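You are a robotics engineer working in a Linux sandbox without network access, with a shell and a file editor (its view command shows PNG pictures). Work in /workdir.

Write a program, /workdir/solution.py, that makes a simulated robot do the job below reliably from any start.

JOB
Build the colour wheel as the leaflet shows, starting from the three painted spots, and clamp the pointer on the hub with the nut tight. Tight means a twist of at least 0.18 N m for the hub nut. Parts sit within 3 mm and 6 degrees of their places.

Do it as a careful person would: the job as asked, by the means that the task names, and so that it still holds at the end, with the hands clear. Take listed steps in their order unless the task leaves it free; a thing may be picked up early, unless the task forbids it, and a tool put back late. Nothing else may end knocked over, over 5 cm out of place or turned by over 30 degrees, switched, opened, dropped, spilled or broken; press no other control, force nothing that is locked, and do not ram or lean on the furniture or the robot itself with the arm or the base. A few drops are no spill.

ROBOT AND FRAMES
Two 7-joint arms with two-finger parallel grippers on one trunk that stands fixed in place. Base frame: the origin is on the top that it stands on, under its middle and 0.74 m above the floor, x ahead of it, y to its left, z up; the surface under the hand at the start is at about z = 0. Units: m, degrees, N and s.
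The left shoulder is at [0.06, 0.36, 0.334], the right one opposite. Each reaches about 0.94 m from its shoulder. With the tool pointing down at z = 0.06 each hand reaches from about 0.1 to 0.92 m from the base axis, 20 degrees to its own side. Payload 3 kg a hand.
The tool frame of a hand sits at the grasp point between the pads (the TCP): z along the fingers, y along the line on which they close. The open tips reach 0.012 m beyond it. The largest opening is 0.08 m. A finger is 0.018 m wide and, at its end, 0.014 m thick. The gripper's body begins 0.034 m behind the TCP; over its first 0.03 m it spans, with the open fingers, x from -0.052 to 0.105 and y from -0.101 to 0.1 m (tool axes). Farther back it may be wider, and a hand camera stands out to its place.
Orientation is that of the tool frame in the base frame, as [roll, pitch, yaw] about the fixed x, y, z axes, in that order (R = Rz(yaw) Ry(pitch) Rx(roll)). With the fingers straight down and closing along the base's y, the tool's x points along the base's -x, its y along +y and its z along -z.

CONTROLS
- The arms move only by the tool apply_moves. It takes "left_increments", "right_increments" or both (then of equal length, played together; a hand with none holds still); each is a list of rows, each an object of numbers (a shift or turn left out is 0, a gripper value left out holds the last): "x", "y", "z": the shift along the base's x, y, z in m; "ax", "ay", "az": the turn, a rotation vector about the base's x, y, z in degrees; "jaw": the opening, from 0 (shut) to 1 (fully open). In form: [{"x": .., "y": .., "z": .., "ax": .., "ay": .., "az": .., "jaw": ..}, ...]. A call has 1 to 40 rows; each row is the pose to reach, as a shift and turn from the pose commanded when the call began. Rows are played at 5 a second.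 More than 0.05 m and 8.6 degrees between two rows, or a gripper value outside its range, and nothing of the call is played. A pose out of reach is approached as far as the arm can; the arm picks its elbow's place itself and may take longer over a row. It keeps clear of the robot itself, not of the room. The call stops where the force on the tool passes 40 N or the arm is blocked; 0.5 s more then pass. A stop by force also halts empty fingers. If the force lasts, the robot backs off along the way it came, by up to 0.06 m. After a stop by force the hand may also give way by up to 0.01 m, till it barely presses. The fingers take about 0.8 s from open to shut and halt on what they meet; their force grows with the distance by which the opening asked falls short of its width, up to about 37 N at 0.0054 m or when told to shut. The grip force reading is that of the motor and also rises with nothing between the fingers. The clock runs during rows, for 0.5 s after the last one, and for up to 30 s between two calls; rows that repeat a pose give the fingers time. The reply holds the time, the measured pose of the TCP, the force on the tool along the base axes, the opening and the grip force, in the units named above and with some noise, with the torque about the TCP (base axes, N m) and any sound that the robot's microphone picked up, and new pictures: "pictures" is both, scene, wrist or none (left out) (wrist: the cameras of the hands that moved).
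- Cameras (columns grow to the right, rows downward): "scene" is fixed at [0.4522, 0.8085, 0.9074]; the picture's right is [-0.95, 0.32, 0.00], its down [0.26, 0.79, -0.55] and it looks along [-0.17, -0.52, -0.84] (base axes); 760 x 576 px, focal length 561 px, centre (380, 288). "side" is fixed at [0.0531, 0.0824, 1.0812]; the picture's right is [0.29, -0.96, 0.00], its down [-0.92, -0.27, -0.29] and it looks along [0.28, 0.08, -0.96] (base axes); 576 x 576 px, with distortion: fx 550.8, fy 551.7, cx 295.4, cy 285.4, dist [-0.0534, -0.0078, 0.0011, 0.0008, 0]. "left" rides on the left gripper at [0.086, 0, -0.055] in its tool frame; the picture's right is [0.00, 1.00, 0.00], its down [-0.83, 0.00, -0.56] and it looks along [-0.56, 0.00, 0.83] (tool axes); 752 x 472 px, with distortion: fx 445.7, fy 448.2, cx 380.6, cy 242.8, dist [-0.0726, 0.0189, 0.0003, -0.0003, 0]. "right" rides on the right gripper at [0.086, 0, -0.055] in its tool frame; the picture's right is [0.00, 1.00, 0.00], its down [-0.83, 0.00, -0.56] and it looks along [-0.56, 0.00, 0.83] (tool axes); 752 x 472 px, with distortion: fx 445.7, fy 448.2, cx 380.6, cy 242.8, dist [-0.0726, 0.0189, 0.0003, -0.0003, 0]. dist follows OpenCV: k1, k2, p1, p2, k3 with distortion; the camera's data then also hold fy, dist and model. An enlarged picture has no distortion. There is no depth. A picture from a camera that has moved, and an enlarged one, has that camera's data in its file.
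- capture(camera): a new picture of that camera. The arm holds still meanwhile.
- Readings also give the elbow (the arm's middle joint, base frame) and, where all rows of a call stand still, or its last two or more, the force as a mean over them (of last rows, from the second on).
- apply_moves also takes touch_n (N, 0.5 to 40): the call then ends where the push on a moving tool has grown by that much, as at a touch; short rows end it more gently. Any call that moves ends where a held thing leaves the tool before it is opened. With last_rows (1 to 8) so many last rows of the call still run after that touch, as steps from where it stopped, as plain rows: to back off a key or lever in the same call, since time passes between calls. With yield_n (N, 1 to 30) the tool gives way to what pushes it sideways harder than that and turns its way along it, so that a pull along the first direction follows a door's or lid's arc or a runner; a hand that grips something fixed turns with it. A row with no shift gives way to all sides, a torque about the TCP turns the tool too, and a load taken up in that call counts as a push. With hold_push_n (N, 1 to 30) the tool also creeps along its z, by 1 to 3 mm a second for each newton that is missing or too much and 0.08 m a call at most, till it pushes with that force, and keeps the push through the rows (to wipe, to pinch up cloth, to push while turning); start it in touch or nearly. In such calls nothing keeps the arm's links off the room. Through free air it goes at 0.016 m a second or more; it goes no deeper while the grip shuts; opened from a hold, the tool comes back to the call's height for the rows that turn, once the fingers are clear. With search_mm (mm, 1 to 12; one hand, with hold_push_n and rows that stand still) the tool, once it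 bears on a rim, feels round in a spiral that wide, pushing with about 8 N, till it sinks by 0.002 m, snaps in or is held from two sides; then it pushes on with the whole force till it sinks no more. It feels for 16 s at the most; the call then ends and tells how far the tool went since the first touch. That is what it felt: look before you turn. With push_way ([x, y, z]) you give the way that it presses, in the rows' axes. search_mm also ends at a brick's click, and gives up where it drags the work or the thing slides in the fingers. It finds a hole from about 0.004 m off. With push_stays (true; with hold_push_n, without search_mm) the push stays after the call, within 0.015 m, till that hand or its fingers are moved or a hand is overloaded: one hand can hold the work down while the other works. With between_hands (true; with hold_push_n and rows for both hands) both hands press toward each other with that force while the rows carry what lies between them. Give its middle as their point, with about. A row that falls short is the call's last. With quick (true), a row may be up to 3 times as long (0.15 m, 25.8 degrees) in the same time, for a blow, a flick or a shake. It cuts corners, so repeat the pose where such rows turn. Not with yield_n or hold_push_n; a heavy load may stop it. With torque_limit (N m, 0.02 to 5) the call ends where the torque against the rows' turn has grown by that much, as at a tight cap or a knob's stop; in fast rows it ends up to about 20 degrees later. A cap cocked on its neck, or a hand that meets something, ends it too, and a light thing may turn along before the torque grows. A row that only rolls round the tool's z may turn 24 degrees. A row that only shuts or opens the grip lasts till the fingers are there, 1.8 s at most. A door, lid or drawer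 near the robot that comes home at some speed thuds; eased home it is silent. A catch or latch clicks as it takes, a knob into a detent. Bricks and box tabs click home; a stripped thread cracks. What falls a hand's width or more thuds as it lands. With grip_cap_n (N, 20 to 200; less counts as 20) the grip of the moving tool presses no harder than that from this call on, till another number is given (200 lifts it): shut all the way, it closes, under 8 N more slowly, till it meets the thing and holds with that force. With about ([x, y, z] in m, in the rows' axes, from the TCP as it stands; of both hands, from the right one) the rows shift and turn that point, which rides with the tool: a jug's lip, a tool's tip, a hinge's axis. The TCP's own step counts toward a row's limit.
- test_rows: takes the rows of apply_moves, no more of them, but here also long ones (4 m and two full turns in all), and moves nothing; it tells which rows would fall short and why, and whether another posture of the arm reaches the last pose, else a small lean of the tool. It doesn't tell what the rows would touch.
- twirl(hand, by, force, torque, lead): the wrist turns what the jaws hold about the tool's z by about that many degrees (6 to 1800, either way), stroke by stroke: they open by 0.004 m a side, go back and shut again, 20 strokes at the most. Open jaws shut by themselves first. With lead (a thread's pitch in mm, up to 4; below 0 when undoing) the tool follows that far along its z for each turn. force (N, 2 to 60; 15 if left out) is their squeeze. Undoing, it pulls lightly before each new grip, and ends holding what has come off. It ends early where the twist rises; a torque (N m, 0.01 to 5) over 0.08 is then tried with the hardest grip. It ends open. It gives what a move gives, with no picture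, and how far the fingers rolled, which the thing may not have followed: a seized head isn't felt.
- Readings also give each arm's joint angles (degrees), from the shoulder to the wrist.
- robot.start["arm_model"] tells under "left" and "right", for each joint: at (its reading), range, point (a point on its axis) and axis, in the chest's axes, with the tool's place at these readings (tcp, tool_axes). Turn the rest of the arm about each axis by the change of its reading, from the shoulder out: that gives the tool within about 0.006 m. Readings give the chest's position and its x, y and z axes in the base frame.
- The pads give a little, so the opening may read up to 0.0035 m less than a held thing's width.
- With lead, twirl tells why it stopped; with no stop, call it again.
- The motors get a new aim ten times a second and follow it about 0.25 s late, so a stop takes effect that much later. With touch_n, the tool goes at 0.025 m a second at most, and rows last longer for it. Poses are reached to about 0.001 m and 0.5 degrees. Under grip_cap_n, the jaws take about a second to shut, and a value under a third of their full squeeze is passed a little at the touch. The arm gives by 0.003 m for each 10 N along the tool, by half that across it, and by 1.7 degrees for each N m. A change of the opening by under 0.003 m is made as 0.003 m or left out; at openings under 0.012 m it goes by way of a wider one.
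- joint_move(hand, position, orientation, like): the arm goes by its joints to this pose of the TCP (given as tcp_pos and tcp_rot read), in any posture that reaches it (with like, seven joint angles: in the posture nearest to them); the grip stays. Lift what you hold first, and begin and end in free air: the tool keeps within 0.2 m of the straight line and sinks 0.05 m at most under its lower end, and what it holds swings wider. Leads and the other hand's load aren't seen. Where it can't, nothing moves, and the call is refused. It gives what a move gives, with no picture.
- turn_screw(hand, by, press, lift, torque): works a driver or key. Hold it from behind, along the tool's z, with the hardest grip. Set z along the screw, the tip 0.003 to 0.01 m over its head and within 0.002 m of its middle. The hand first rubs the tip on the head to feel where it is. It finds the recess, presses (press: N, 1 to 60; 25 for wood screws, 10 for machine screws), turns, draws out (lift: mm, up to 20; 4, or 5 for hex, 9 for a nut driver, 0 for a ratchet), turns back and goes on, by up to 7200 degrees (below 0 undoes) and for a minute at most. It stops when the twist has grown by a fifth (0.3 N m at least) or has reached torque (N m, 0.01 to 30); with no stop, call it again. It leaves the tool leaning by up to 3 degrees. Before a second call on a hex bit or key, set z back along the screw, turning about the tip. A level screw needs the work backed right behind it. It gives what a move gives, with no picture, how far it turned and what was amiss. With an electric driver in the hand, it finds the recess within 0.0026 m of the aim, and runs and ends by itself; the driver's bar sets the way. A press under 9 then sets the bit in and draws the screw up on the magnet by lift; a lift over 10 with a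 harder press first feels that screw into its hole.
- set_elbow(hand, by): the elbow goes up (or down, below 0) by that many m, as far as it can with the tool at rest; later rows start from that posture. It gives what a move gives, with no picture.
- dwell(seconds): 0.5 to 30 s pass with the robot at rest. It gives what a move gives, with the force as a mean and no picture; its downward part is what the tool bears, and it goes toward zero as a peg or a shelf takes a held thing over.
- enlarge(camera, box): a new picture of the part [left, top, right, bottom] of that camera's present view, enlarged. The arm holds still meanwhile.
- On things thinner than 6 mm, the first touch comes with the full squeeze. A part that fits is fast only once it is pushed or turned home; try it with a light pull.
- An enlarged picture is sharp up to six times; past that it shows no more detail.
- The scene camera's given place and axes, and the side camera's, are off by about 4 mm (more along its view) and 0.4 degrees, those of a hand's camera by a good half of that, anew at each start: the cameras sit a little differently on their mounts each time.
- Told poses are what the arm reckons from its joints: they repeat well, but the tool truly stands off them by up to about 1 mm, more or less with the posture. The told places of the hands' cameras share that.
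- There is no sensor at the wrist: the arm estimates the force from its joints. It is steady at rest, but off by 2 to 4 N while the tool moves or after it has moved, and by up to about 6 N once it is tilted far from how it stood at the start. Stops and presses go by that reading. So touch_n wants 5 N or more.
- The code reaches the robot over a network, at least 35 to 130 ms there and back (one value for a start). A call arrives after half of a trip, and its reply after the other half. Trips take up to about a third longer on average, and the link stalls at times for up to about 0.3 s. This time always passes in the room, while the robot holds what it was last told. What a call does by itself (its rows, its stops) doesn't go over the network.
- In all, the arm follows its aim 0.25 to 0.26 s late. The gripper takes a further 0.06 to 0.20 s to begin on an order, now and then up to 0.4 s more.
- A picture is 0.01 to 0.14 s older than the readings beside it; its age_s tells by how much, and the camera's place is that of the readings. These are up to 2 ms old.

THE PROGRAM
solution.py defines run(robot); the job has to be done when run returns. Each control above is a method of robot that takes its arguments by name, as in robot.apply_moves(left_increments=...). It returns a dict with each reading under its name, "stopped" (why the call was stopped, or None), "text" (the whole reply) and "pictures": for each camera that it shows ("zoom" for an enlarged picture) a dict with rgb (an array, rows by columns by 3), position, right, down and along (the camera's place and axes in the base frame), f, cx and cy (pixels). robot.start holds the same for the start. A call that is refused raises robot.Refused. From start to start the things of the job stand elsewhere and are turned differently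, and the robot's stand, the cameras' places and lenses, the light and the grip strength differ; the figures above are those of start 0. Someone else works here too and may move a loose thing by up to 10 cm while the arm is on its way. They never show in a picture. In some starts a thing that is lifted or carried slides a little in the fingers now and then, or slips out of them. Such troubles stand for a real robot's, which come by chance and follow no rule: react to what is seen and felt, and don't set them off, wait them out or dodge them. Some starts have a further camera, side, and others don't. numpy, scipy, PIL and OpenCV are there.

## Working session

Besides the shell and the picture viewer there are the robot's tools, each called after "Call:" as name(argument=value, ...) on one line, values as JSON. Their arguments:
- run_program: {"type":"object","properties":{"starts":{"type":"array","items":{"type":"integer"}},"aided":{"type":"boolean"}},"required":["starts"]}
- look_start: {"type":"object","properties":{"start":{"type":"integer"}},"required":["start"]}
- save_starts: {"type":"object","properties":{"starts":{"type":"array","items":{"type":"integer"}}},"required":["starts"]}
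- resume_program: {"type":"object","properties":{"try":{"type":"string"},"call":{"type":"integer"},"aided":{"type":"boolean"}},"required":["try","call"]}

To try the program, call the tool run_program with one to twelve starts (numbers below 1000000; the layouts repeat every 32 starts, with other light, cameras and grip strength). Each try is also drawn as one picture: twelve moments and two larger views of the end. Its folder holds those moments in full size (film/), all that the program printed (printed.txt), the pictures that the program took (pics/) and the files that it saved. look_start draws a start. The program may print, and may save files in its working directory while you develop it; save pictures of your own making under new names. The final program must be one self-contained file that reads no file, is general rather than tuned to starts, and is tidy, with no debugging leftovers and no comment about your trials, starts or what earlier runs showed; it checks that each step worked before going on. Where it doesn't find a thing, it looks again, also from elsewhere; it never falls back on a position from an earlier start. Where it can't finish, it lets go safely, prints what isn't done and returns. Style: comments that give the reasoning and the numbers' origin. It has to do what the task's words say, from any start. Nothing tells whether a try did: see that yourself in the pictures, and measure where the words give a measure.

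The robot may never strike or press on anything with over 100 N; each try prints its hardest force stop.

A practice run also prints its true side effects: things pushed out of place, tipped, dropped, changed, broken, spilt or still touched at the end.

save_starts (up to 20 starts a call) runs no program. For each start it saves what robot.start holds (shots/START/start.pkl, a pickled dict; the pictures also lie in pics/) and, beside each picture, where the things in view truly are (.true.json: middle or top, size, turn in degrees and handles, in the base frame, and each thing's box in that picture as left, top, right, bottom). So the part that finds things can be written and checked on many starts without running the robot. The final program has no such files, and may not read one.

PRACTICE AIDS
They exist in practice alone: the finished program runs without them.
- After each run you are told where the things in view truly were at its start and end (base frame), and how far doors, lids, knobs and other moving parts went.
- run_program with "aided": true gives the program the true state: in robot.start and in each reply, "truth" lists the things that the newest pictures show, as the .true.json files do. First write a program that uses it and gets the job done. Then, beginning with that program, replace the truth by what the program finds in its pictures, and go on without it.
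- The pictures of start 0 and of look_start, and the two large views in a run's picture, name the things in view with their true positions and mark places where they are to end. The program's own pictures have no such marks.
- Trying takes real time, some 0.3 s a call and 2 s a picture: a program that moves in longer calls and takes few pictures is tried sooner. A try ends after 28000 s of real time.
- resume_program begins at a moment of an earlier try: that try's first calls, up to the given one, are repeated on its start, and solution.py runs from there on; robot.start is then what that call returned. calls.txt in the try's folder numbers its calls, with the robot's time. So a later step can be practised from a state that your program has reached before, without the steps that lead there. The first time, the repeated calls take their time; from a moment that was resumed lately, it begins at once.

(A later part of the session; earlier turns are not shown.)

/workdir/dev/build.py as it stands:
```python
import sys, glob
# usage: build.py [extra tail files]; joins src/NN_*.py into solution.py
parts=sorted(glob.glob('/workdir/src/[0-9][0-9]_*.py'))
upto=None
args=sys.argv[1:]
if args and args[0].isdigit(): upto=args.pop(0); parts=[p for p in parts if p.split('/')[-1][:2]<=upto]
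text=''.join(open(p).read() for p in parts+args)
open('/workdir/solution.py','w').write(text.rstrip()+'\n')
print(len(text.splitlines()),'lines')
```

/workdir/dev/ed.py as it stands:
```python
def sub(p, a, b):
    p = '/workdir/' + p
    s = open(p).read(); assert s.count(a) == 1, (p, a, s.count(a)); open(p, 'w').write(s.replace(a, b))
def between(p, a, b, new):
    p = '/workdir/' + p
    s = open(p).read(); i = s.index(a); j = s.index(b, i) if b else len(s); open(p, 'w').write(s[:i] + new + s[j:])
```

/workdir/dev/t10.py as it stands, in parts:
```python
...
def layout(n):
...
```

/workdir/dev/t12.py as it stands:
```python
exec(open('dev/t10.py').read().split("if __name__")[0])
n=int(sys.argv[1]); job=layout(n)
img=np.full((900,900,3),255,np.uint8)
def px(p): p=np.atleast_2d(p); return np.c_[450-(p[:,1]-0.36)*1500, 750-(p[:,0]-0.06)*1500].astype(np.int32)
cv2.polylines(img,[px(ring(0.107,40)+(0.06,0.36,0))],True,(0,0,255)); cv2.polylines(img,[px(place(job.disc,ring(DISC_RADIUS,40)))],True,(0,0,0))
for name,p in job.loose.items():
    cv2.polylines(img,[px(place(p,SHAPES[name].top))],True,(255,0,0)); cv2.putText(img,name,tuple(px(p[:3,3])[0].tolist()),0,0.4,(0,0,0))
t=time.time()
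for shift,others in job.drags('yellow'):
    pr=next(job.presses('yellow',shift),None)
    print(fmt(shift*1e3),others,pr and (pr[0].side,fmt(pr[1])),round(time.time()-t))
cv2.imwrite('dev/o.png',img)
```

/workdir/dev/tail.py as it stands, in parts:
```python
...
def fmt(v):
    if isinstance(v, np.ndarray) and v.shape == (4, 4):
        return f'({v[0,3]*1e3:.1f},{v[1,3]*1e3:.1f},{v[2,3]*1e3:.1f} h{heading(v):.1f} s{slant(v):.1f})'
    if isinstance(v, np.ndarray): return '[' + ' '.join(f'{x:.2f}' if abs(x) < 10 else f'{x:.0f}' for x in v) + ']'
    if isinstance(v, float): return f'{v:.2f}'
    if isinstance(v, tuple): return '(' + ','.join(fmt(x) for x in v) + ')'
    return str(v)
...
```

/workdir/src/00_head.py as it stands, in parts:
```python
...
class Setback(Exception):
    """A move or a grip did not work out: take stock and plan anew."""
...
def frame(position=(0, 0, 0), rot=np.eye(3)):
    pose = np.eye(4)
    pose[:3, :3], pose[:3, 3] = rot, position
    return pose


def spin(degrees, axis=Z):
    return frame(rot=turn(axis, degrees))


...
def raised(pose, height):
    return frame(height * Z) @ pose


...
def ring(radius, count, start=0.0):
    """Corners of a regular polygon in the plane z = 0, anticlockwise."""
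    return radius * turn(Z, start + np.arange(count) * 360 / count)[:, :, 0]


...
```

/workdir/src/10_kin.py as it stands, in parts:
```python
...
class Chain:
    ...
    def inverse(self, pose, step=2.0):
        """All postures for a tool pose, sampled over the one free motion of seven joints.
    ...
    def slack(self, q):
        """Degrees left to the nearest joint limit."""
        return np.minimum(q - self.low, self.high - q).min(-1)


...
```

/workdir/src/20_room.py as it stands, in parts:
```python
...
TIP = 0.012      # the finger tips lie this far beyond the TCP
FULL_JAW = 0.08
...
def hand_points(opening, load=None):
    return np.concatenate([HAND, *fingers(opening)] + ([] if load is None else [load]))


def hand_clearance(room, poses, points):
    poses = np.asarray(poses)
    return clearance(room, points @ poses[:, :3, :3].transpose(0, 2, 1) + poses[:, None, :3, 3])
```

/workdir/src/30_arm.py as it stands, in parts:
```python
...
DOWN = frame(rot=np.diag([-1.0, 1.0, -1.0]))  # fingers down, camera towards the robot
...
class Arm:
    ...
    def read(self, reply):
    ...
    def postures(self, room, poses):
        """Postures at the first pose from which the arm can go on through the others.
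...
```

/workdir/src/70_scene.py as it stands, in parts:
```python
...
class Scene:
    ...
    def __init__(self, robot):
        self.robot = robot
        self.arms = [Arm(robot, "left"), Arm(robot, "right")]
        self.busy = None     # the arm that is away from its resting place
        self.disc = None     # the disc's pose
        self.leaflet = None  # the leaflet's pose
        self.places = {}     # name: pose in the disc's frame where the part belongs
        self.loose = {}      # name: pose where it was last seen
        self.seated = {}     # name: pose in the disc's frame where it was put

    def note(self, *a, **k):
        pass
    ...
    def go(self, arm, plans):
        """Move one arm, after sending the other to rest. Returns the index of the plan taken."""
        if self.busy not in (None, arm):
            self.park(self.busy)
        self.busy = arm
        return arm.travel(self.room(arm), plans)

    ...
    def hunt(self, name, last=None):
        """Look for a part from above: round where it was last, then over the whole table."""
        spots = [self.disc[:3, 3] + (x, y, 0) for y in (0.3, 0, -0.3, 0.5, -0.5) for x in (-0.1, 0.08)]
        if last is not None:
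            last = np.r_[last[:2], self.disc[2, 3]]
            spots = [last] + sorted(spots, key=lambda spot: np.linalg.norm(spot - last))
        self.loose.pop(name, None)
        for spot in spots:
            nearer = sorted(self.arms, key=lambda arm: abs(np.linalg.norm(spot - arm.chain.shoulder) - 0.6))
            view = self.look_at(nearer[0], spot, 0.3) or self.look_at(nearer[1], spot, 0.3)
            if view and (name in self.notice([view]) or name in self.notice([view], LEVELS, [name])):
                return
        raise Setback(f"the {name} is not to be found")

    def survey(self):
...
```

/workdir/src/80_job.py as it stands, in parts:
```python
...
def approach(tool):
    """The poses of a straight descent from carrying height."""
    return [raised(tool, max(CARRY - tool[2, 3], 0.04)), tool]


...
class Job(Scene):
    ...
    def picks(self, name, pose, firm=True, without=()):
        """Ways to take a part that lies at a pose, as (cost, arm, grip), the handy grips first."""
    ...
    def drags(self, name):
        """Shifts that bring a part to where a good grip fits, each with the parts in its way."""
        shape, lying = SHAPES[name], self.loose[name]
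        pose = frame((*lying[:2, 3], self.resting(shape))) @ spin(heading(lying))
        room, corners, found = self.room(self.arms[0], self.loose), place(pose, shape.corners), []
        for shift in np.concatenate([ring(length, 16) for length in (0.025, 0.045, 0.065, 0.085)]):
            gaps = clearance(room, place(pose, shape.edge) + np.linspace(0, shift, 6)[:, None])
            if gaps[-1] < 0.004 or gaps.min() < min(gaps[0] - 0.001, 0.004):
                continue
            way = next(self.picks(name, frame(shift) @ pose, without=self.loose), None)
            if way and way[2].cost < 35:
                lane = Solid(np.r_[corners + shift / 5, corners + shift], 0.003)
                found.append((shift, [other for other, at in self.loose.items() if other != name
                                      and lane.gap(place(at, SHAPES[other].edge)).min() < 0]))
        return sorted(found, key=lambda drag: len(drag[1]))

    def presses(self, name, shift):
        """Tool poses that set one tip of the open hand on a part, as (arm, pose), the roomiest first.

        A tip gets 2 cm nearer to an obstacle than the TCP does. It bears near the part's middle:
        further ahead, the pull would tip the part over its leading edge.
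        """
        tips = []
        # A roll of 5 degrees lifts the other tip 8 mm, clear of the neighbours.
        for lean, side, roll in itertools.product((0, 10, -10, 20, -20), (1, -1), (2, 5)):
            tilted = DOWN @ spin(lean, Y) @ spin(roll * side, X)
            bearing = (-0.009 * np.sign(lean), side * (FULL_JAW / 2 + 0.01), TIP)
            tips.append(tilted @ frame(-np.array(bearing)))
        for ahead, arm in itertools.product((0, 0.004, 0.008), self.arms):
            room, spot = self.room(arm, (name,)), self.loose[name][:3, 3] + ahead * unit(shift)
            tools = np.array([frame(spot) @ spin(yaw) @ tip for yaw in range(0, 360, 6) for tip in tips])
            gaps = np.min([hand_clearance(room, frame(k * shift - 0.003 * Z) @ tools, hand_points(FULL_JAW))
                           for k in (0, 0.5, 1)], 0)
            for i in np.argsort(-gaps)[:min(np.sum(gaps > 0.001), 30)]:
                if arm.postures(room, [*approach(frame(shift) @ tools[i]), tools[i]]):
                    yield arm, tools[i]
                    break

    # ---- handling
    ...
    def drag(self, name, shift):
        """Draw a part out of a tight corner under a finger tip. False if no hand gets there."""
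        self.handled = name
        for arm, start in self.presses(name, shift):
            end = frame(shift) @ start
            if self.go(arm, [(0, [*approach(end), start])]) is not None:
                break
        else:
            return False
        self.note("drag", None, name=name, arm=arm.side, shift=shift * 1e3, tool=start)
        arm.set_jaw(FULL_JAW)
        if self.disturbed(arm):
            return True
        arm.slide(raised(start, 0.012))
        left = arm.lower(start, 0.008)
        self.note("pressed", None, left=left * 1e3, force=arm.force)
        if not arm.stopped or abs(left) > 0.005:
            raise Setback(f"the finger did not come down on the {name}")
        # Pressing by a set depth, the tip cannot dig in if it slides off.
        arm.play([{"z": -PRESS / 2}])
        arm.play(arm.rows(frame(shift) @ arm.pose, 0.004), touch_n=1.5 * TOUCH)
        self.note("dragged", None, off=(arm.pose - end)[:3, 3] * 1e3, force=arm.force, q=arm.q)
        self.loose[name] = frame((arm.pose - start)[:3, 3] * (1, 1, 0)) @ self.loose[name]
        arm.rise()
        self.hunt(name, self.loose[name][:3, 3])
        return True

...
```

```bash
cd /workdir && cat > dev/t13.py <<'EOF'
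exec(open('dev/t10.py').read().split("if __name__")[0])
job=layout(3); name='yellow'; del job.loose['mint']; arm=job.arms[0]
room=job.room(arm,(name,))
for L in (0.025,0.045):
  for shift in ring(L,16):
    w=next(job.picks(name,frame(shift)@job.loose[name],False),None)
    if w: print(fmt(shift*1e3),w[1].side,round(w[2].cost),round(w[2].width*1e3))
shift=np.array([0.045,0,0])
for ahead in (0,0.004):
  for lean in (-20,-25,-30):
    for side, roll in itertools.product((1, -1), (5,)):
        tilted = DOWN @ spin(lean, Y) @ spin(roll * side, X)
        bearing = (-0.009 * np.sign(lean), side * (FULL_JAW / 2 + 0.01), TIP)
        tip=tilted @ frame(-np.array(bearing))
        spot=job.loose[name][:3,3]+ahead*X
        tools=np.array([frame(spot)@spin(yaw)@tip for yaw in range(0,360,6)])
        gaps = np.min([hand_clearance(room, frame(k * shift - 0.003 * Z) @ tools, hand_points(FULL_JAW)) for k in (0, 0.5, 1)], 0)
        for i in np.flatnonzero(gaps>0):
            out=[]
            for pose in [*approach(frame(shift)@tools[i]),tools[i],raised(tools[i],0.012)]:
                q=arm.chain.inverse(pose); q=q[np.abs(q[:,2])<75]; s=arm.chain.slack(q)
                out.append(f'{s.max():.0f} {q[s.argmax()].round()}' if len(q) else 'none')
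            print(ahead,lean,side,i*6,round(gaps[i]*1e3,1),' | '.join(out))
EOF
python3 dev/t13.py
```

```text
[25 0.00 0.00] left 90 68
[23 9.57 0.00] left 90 68
[18 18 0.00] left 90 68
[9.57 23 0.00] left 105 68
[0.00 25 0.00] left 136 68
[18 -18 0.00] left 120 68
[23 -9.57 0.00] left 105 68
[45 0.00 0.00] left 90 64
[42 17 0.00] left 90 64
[32 32 0.00] left 90 68
[17 42 0.00] left 90 68
[0.00 45 0.00] left 105 68
[-17 42 0.00] left 136 68
[17 -42 0.00] left 136 68
[32 -32 0.00] left 90 68
[42 -17 0.00] left 90 68
0 -20 1 180 1.9 3 [  34.   26.  -55.  153. -161.  -30.  -40.] | 9 [-13.  27.   5. 150. 154. -24.  16.] | 15 [-12.  25.   4. 158. 149. -18.  22.] | 13 [-14.  22.   5. 159. 150. -20.  20.]
0 -20 -1 216 1.2 3 [-66.  28.  58. 152. 160. -30.  48.] | 10 [ -21.   27.    0.  150. -154.  -23.  -10.] | 15 [ -24.   25.   -3.  159. -149.  -18.  -22.] | 13 [-61.  30.  51. 159. 150. -20.  56.]
0 -25 1 174 1.8 none | 5 [-123.   63.   74.  169.  -88.   83. -146.] | 10 [ -6.  29.   0. 154. 153. -23.  14.] | 9 [  29.   34.  -48.  155. -155.  -24.  -50.]
0 -25 1 180 3.1 none | 5 [-120.   47.   74.  169.  -81.   68. -144.] | 10 [-12.  29.   2. 154. 154. -23.  16.] | 8 [-12.  26.   3. 155. 155. -25.  14.]
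0 -25 1 186 3.0 2 [107.  97. -74. 172.  82. 102. 116.] | 4 [-124.   54.   74.  170.  -82.   73. -140.] | 9 [  17.   35.  -41.  154. -154.  -24.  -44.] | 8 [-17.  26.   5. 155. 156. -25.  16.]
0 -25 -1 210 3.6 2 [-136.   96.   74.  172.  -82.   98. -110.] | 5 [-128.   82.   65.  169.  -88.   82. -112.] | 9 [ -19.   29.   -4.  154. -154.  -24.  -18.] | 8 [-56.  33.  45. 155. 156. -25.  44.]
0 -25 -1 216 3.8 none | 5 [-53.  38.  42. 146. 158. -28.  46.] | 10 [ -24.   29.   -2.  154. -153.  -23.  -16.] | 8 [-60.  34.  47. 155. 155. -25.  48.]
0 -25 -1 222 0.5 2 [-138.   88.   74.  172.  -80.   87. -104.] | 6 [ -29.   31.    5.  146. -158.  -27.   -2.] | 10 [-61.  36.  45. 154. 154. -23.  52.] | 9 [-65.  35.  49. 155. 154. -24.  52.]
0 -30 1 168 1.2 5 [109.  92. -74. 169.  76.  93. 106.] | 8 [-116.   66.   74.  166.  -86.   90. -148.] | 6 [  1.  33.  -5. 150. 158. -27.   6.] | 5 [  2.  30.  -6. 151. 159. -28.   4.]
0 -30 1 174 2.8 2 [  45.  -20.  -72.  172.  -48.   54. -166.] | 8 [-115.   55.   74.  166.  -80.   79. -146.] | 6 [ -4.  32.  -3. 150. 158. -27.   8.] | 4 [ -4.  30.  -4. 151. 160. -29.   6.]
0 -30 1 180 2.8 5 [104.  94. -75. 168.  76.  99. 112.] | 8 [-120.   62.   73.  166.  -82.   85. -142.] | 5 [-10.  32.  -0. 150. 159. -28.  10.] | 4 [ -9.  30.  -1. 151. 160. -29.   8.]
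0 -30 1 186 2.8 1 [  42.  -23.  -74.  173.  -46.   55. -160.] | 8 [-125.   71.   73.  166.  -84.   92. -138.] | 5 [  16.   38.  -38.  150. -158.  -28.  -38.] | 3 [  17.   36.  -39.  151. -161.  -30.  -36.]
0 -30 1 192 2.8 1 [  39.  -23.  -73.  173.  -44.   55. -158.] | 8 [-132.   84.   71.  166.  -88.  104. -134.] | 4 [  11.   38.  -35.  150. -159.  -29.  -34.] | 3 [-22.  30.   5. 151. 160. -30.  14.]
0 -30 1 198 1.6 0 [  36.  -23.  -72.  174.  -41.   54. -156.] | 7 [-129.   68.   72.  167.  -81.   87. -132.] | 4 [-27.  33.   7. 150. 159. -29.  18.] | 3 [-27.  30.   7. 151. 161. -30.  16.]
0 -30 -1 198 2.5 1 [ -66.  -22.   73.  173.   44.   54. -200.] | 8 [-118.   76.   67.  166.  -79.   80. -120.] | 4 [-42.  37.  34. 150. 159. -29.  32.] | 3 [  -9.   30.   -7.  151. -160.  -30.  -16.]
0 -30 -1 204 3.6 2 [ -69.  -22.   74.  172.   47.   55. -198.] | 8 [-122.   81.   66.  166.  -81.   83. -116.] | 4 [-47.  38.  36. 150. 158. -29.  36.] | 3 [-48.  36.  38. 151. 161. -30.  34.]
0 -30 -1 210 3.4 6 [-131.   93.   75.  168.  -76.   96. -110.] | 8 [-128.   88.   65.  166.  -84.   89. -112.] | 5 [ -21.   32.   -2.  150. -159.  -28.  -12.] | 3 [ -21.   30.   -1.  151. -160.  -30.  -10.]
0 -30 -1 216 3.6 2 [-135.   97.   73.  168.  -78.   98. -106.] | 8 [-126.   78.   65.  166.  -80.   77. -110.] | 5 [ -26.   32.    1.  150. -158.  -28.  -10.] | 4 [ -26.   30.    1.  151. -160.  -29.   -8.]
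0 -30 -1 222 4.0 5 [-136.   91.   74.  169.  -76.   91. -104.] | 8 [-131.   84.   64.  166.  -83.   81. -106.] | 6 [ -31.   32.    3.  150. -158.  -27.   -8.] | 4 [-63.  38.  44. 151. 159. -29.  44.]
0.004 -20 1 174 0.6 3 [  37.   28.  -56.  152. -160.  -30.  -44.] | 9 [ -8.  27.   2. 150. 154. -24.  12.] | 15 [  25.   32.  -48.  158. -148.  -18.  -60.] | 13 [ -8.  22.   1. 158. 151. -20.  16.]
0.004 -20 1 180 3.4 2 [-13.  18.   2. 152. 162. -31.   6.] | 9 [  21.   33.  -41.  150. -155.  -24.  -44.] | 14 [-12.  25.   4. 158. 149. -19.  22.] | 12 [  25.   30.  -50.  158. -151.  -21.  -54.]
0.004 -20 1 186 0.3 2 [  29.   25.  -51.  152. -162.  -31.  -34.] | 9 [  17.   33.  -39.  150. -155.  -24.  -40.] | 14 [  17.   31.  -45.  158. -149.  -19.  -52.] | 12 [-19.  23.   8. 158. 152. -21.  22.]
0.004 -20 -1 210 2.2 3 [ -16.   18.   -1.  152. -160.  -30.   -4.] | 9 [-49.  34.  43. 150. 154. -24.  48.] | 14 [ -18.   25.   -6.  158. -149.  -19.  -24.] | 12 [-57.  30.  49. 159. 151. -21.  52.]
0.004 -20 -1 216 3.9 3 [ -22.   18.    4.  152. -160.  -30.    0.] | 10 [-52.  34.  44. 150. 154. -23.  52.] | 14 [ -24.   25.   -2.  158. -150.  -19.  -20.] | 13 [ -22.   22.   -4.  158. -151.  -20.  -18.]
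0.004 -25 1 174 3.1 none | 6 [-121.   58.   75.  168.  -86.   78. -146.] | 10 [  26.   36.  -44.  154. -154.  -23.  -50.] | 8 [  29.   35.  -48.  154. -155.  -25.  -50.]
0.004 -25 1 180 3.1 none | 5 [-119.   46.   74.  169.  -80.   67. -144.] | 9 [-12.  29.   3. 154. 154. -24.  16.] | 8 [  24.   34.  -46.  154. -156.  -25.  -46.]
0.004 -25 1 186 3.1 2 [106.  97. -75. 171.  81. 102. 116.] | 5 [-123.   52.   74.  169.  -81.   71. -140.] | 9 [-17.  29.   5. 154. 155. -24.  18.] | 7 [  20.   33.  -43.  154. -156.  -26.  -42.]
0.004 -25 1 192 2.1 none | 5 [-127.   58.   74.  169.  -83.   76. -136.] | 9 [  12.   34.  -39.  154. -155.  -24.  -40.] | 7 [  15.   32.  -41.  154. -157.  -26.  -38.]
0.004 -25 -1 204 3.6 none | 5 [-121.   73.   67.  169.  -83.   74. -116.] | 9 [ -13.   29.   -7.  154. -155.  -24.  -20.] | 7 [-51.  33.  42. 154. 156. -26.  40.]
0.004 -25 -1 210 3.6 3 [-134.   93.   75.  171.  -80.   95. -110.] | 5 [-125.   77.   66.  169.  -85.   76. -112.] | 9 [ -18.   29.   -5.  154. -154.  -24.  -18.] | 7 [-55.  33.  45. 154. 156. -26.  44.]
0.004 -25 -1 216 3.8 3 [-137.   96.   73.  171.  -82.   96. -106.] | 6 [-130.   84.   65.  168.  -88.   82. -108.] | 9 [ -24.   29.   -1.  153. -154.  -24.  -14.] | 8 [ -24.   26.   -1.  154. -156.  -25.  -12.]
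0.004 -25 -1 222 3.4 none | 6 [ -28.   31.    5.  146. -158.  -27.   -2.] | 10 [-61.  36.  45. 154. 154. -23.  52.] | 8 [ -29.   26.    1.  154. -155.  -25.  -10.]
0.004 -30 1 168 2.8 6 [108.  92. -74. 168.  76.  93. 106.] | 9 [-115.   64.   74.  165.  -85.   88. -148.] | 6 [  1.  33.  -4. 150. 157. -27.   6.] | 4 [  32.   39.  -45.  151. -159.  -29.  -46.]
0.004 -30 1 174 2.8 2 [  47.  -20.  -73.  172.  -48.   54. -166.] | 9 [-114.   54.   73.  165.  -80.   78. -146.] | 5 [ -5.  33.  -2. 150. 158. -28.   8.] | 4 [ -4.  30.  -3. 150. 160. -29.   6.]
0.004 -30 1 180 2.8 2 [  44.  -20.  -72.  172.  -45.   54. -164.] | 9 [-118.   61.   73.  165.  -81.   84. -142.] | 5 [-10.  33.  -0. 149. 159. -28.  10.] | 3 [ -9.  30.  -1. 150. 160. -30.   8.]
0.004 -30 1 186 2.8 2 [  41.  -20.  -72.  172.  -43.   53. -162.] | 9 [-123.   68.   73.  165.  -83.   90. -138.] | 4 [-15.  33.   2. 149. 160. -29.  12.] | 3 [-15.  30.   1. 150. 161. -30.  10.]
0.004 -30 1 192 2.8 1 [  41.  -23.  -74.  173.  -43.   54. -158.] | 9 [-128.   77.   72.  165.  -85.   97. -134.] | 4 [  11.   38.  -35.  150. -159.  -29.  -34.] | 3 [  12.   36.  -36.  150. -161.  -30.  -32.]
0.004 -30 1 198 2.5 1 [  37.  -22.  -73.  173.  -41.   54. -156.] | 8 [-127.   66.   72.  166.  -80.   85. -132.] | 4 [   5.   37.  -32.  150. -160.  -29.  -30.] | 2 [-27.  30.   7. 151. 161. -31.  16.]
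0.004 -30 1 204 1.5 0 [  36.  -25.  -75.  174.  -41.   54. -152.] | 8 [-132.   72.   71.  166.  -82.   89. -128.] | 4 [   1.   36.  -31.  150. -159.  -29.  -28.] | 2 [   2.   34.  -32.  151. -161.  -31.  -26.]
0.004 -30 -1 192 2.9 1 [ -65.  -22.   73.  173.   42.   54. -202.] | 8 [-118.   83.   67.  166.  -82.   89. -122.] | 4 [-36.  36.  31. 150. 160. -29.  28.] | 2 [  -3.   30.   -9.  151. -161.  -31.  -18.]
0.004 -30 -1 198 3.6 2 [ -68.  -22.   74.  172.   44.   55. -200.] | 9 [-123.   90.   66.  165.  -85.   95. -118.] | 4 [ -10.   33.   -6.  150. -160.  -29.  -16.] | 2 [-43.  35.  35. 151. 162. -31.  30.]
0.004 -30 -1 204 3.3 2 [ -68.  -20.   71.  172.   44.   53. -196.] | 9 [-121.   80.   67.  165.  -80.   82. -116.] | 4 [ -15.   33.   -4.  150. -159.  -29.  -14.] | 3 [ -15.   30.   -3.  150. -161.  -30.  -12.]
0.004 -30 -1 210 3.3 2 [ -71.  -20.   72.  172.   47.   54. -194.] | 9 [-126.   85.   66.  165.  -83.   86. -112.] | 4 [-51.  39.  38. 149. 159. -29.  38.] | 3 [ -20.   30.   -1.  150. -160.  -30.  -10.]
0.004 -30 -1 216 3.6 4 [-134.   95.   74.  168.  -77.   96. -106.] | 8 [-124.   77.   66.  166.  -79.   75. -110.] | 5 [-56.  39.  40. 150. 158. -28.  42.] | 3 [-58.  37.  42. 150. 161. -29.  40.]
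0.004 -30 -1 222 3.3 6 [-135.   89.   74.  168.  -75.   89. -104.] | 8 [-129.   82.   65.  166.  -82.   78. -106.] | 5 [-61.  40.  42. 150. 157. -28.  46.] | 4 [-63.  38.  44. 150. 160. -29.  44.]
0.004 -30 -1 228 2.5 5 [-138.   93.   72.  169.  -77.   91. -100.] | 8 [-135.   90.   63.  166.  -86.   84. -102.] | 6 [-65.  40.  43. 150. 158. -27.  48.] | 5 [-68.  39.  46. 151. 159. -28.  48.]
```

```bash
cd /workdir && cat > dev/e1.py <<'EOF'
exec(open('dev/ed.py').read())
P='src/80_job.py'
sub(P,'''"""Shifts that bring a part to where a good grip fits, each with the parts in its way."""''','''"""Shifts that bring a part to where a grip fits, each with the parts in its way."""''')
sub(P,'for length in (0.025, 0.045, 0.065, 0.085)]','for length in (0.035, 0.055, 0.075, 0.095)]')
sub(P,'''            way = next(self.picks(name, frame(shift) @ pose, without=self.loose), None)
            if way and way[2].cost < 35:
''','''            way = next(self.picks(name, frame(shift) @ pose, False, self.loose), None)
            if way and way[2].cost < 100:
''')
sub(P,'''"""Tool poses that set one tip of the open hand on a part, as (arm, pose), the roomiest first.
''','''"""Ways to draw a part along under one tip of the open hand, as (arm, tool poses).
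''')
sub(P,'''                if arm.postures(room, [*approach(frame(shift) @ tools[i]), tools[i]]):
                    yield arm, tools[i]
                    break
''','''                poses = [raised(tools[i], 0.04), tools[i], frame(shift) @ tools[i]]
                if arm.postures(room, poses):
                    yield arm, poses
                    break
''')
sub(P,'''        for arm, start in self.presses(name, shift):
            end = frame(shift) @ start
            if self.go(arm, [(0, [*approach(end), start])]) is not None:
                break
        else:
            return False
''','''        for arm, poses in self.presses(name, shift):
            if self.go(arm, [(0, poses)]) is not None:
                break
        else:
            return False
        _, start, end = poses
''')
# cap on fruitless hunts
sub('src/70_scene.py','''        self.seated = {}     # name: pose in the disc's frame where it was put
''','''        self.seated = {}     # name: pose in the disc's frame where it was put
        self.missed = Counter()  # name: searches of the whole table that did not find it
''')
sub('src/70_scene.py','''        raise Setback(f"the {name} is not to be found")
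''','''        self.missed[name] += 1
        raise (Setback if self.missed[name] < 3 else Stuck)(f"the {name} is not to be found")
''')
EOF
python3 dev/e1.py && python3 dev/build.py dev/tail.py && sed -i 's/fmt(pr\[1\])/fmt(pr[1][1])/' dev/t12.py && python3 dev/t12.py 3
```

```text
1870 lines
[35 0.00 0.00] [] ('left', '(179.1,446.8,34.9 h-0.0 s20.6)') 7
[32 13 0.00] [] ('left', '(179.1,446.8,34.9 h-0.0 s20.6)') 7
[25 25 0.00] [] ('left', '(179.1,446.8,34.9 h-0.0 s20.6)') 8
[13 32 0.00] [] ('left', '(179.1,446.8,34.9 h-0.0 s20.6)') 8
[32 -13 0.00] [] ('left', '(179.1,446.8,34.9 h-0.0 s20.6)') 9
[55 0.00 0.00] [] ('left', '(179.1,446.8,34.9 h-0.0 s20.6)') 10
[51 21 0.00] [] ('left', '(179.1,446.8,34.9 h-0.0 s20.6)') 10
[39 -39 0.00] [] ('left', '(179.1,446.8,34.9 h-0.0 s20.6)') 11
[51 -21 0.00] [] ('left', '(179.1,446.8,34.9 h-0.0 s20.6)') 12
[75 0.00 0.00] [] ('left', '(179.1,446.8,34.9 h-0.0 s20.6)') 12
[69 29 0.00] [] ('left', '(179.1,446.8,34.9 h-0.0 s20.6)') 13
[29 -69 0.00] [] ('left', '(187.3,439.4,34.9 h-6.0 s20.6)') 16
[53 -53 0.00] [] ('left', '(179.1,446.8,34.9 h-0.0 s20.6)') 17
[69 -29 0.00] [] ('left', '(179.1,446.8,34.9 h-0.0 s20.6)') 18
[36 -88 0.00] [] ('left', '(187.3,439.4,34.9 h-6.0 s20.6)') 21
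[88 -36 0.00] [] ('left', '(179.1,446.8,34.9 h-0.0 s20.6)') 22
[39 39 0.00] ['blue-violet'] ('left', '(179.1,446.8,34.9 h-0.0 s20.6)') 22
[21 51 0.00] ['blue-violet'] ('left', '(179.1,446.8,34.9 h-0.0 s20.6)') 23
[0.00 55 0.00] ['blue-violet'] ('left', '(208.1,355.7,32.5 h36.0 s20.1)') 24
[53 53 0.00] ['blue-violet'] ('left', '(179.1,446.8,34.9 h-0.0 s20.6)') 24
[29 69 0.00] ['blue-violet'] None 28
[0.00 75 0.00] ['blue-violet'] ('left', '(208.1,355.7,32.5 h36.0 s20.1)') 29
[95 0.00 0.00] ['mint'] ('left', '(179.1,446.8,34.9 h-0.0 s20.6)') 30
[88 36 0.00] ['mint'] ('left', '(179.1,446.8,34.9 h-0.0 s20.6)') 30
[67 67 0.00] ['blue-violet'] ('left', '(179.1,446.8,34.9 h-0.0 s20.6)') 31
[36 88 0.00] ['blue-violet'] None 35
[0.00 95 0.00] ['blue-violet'] None 39
```

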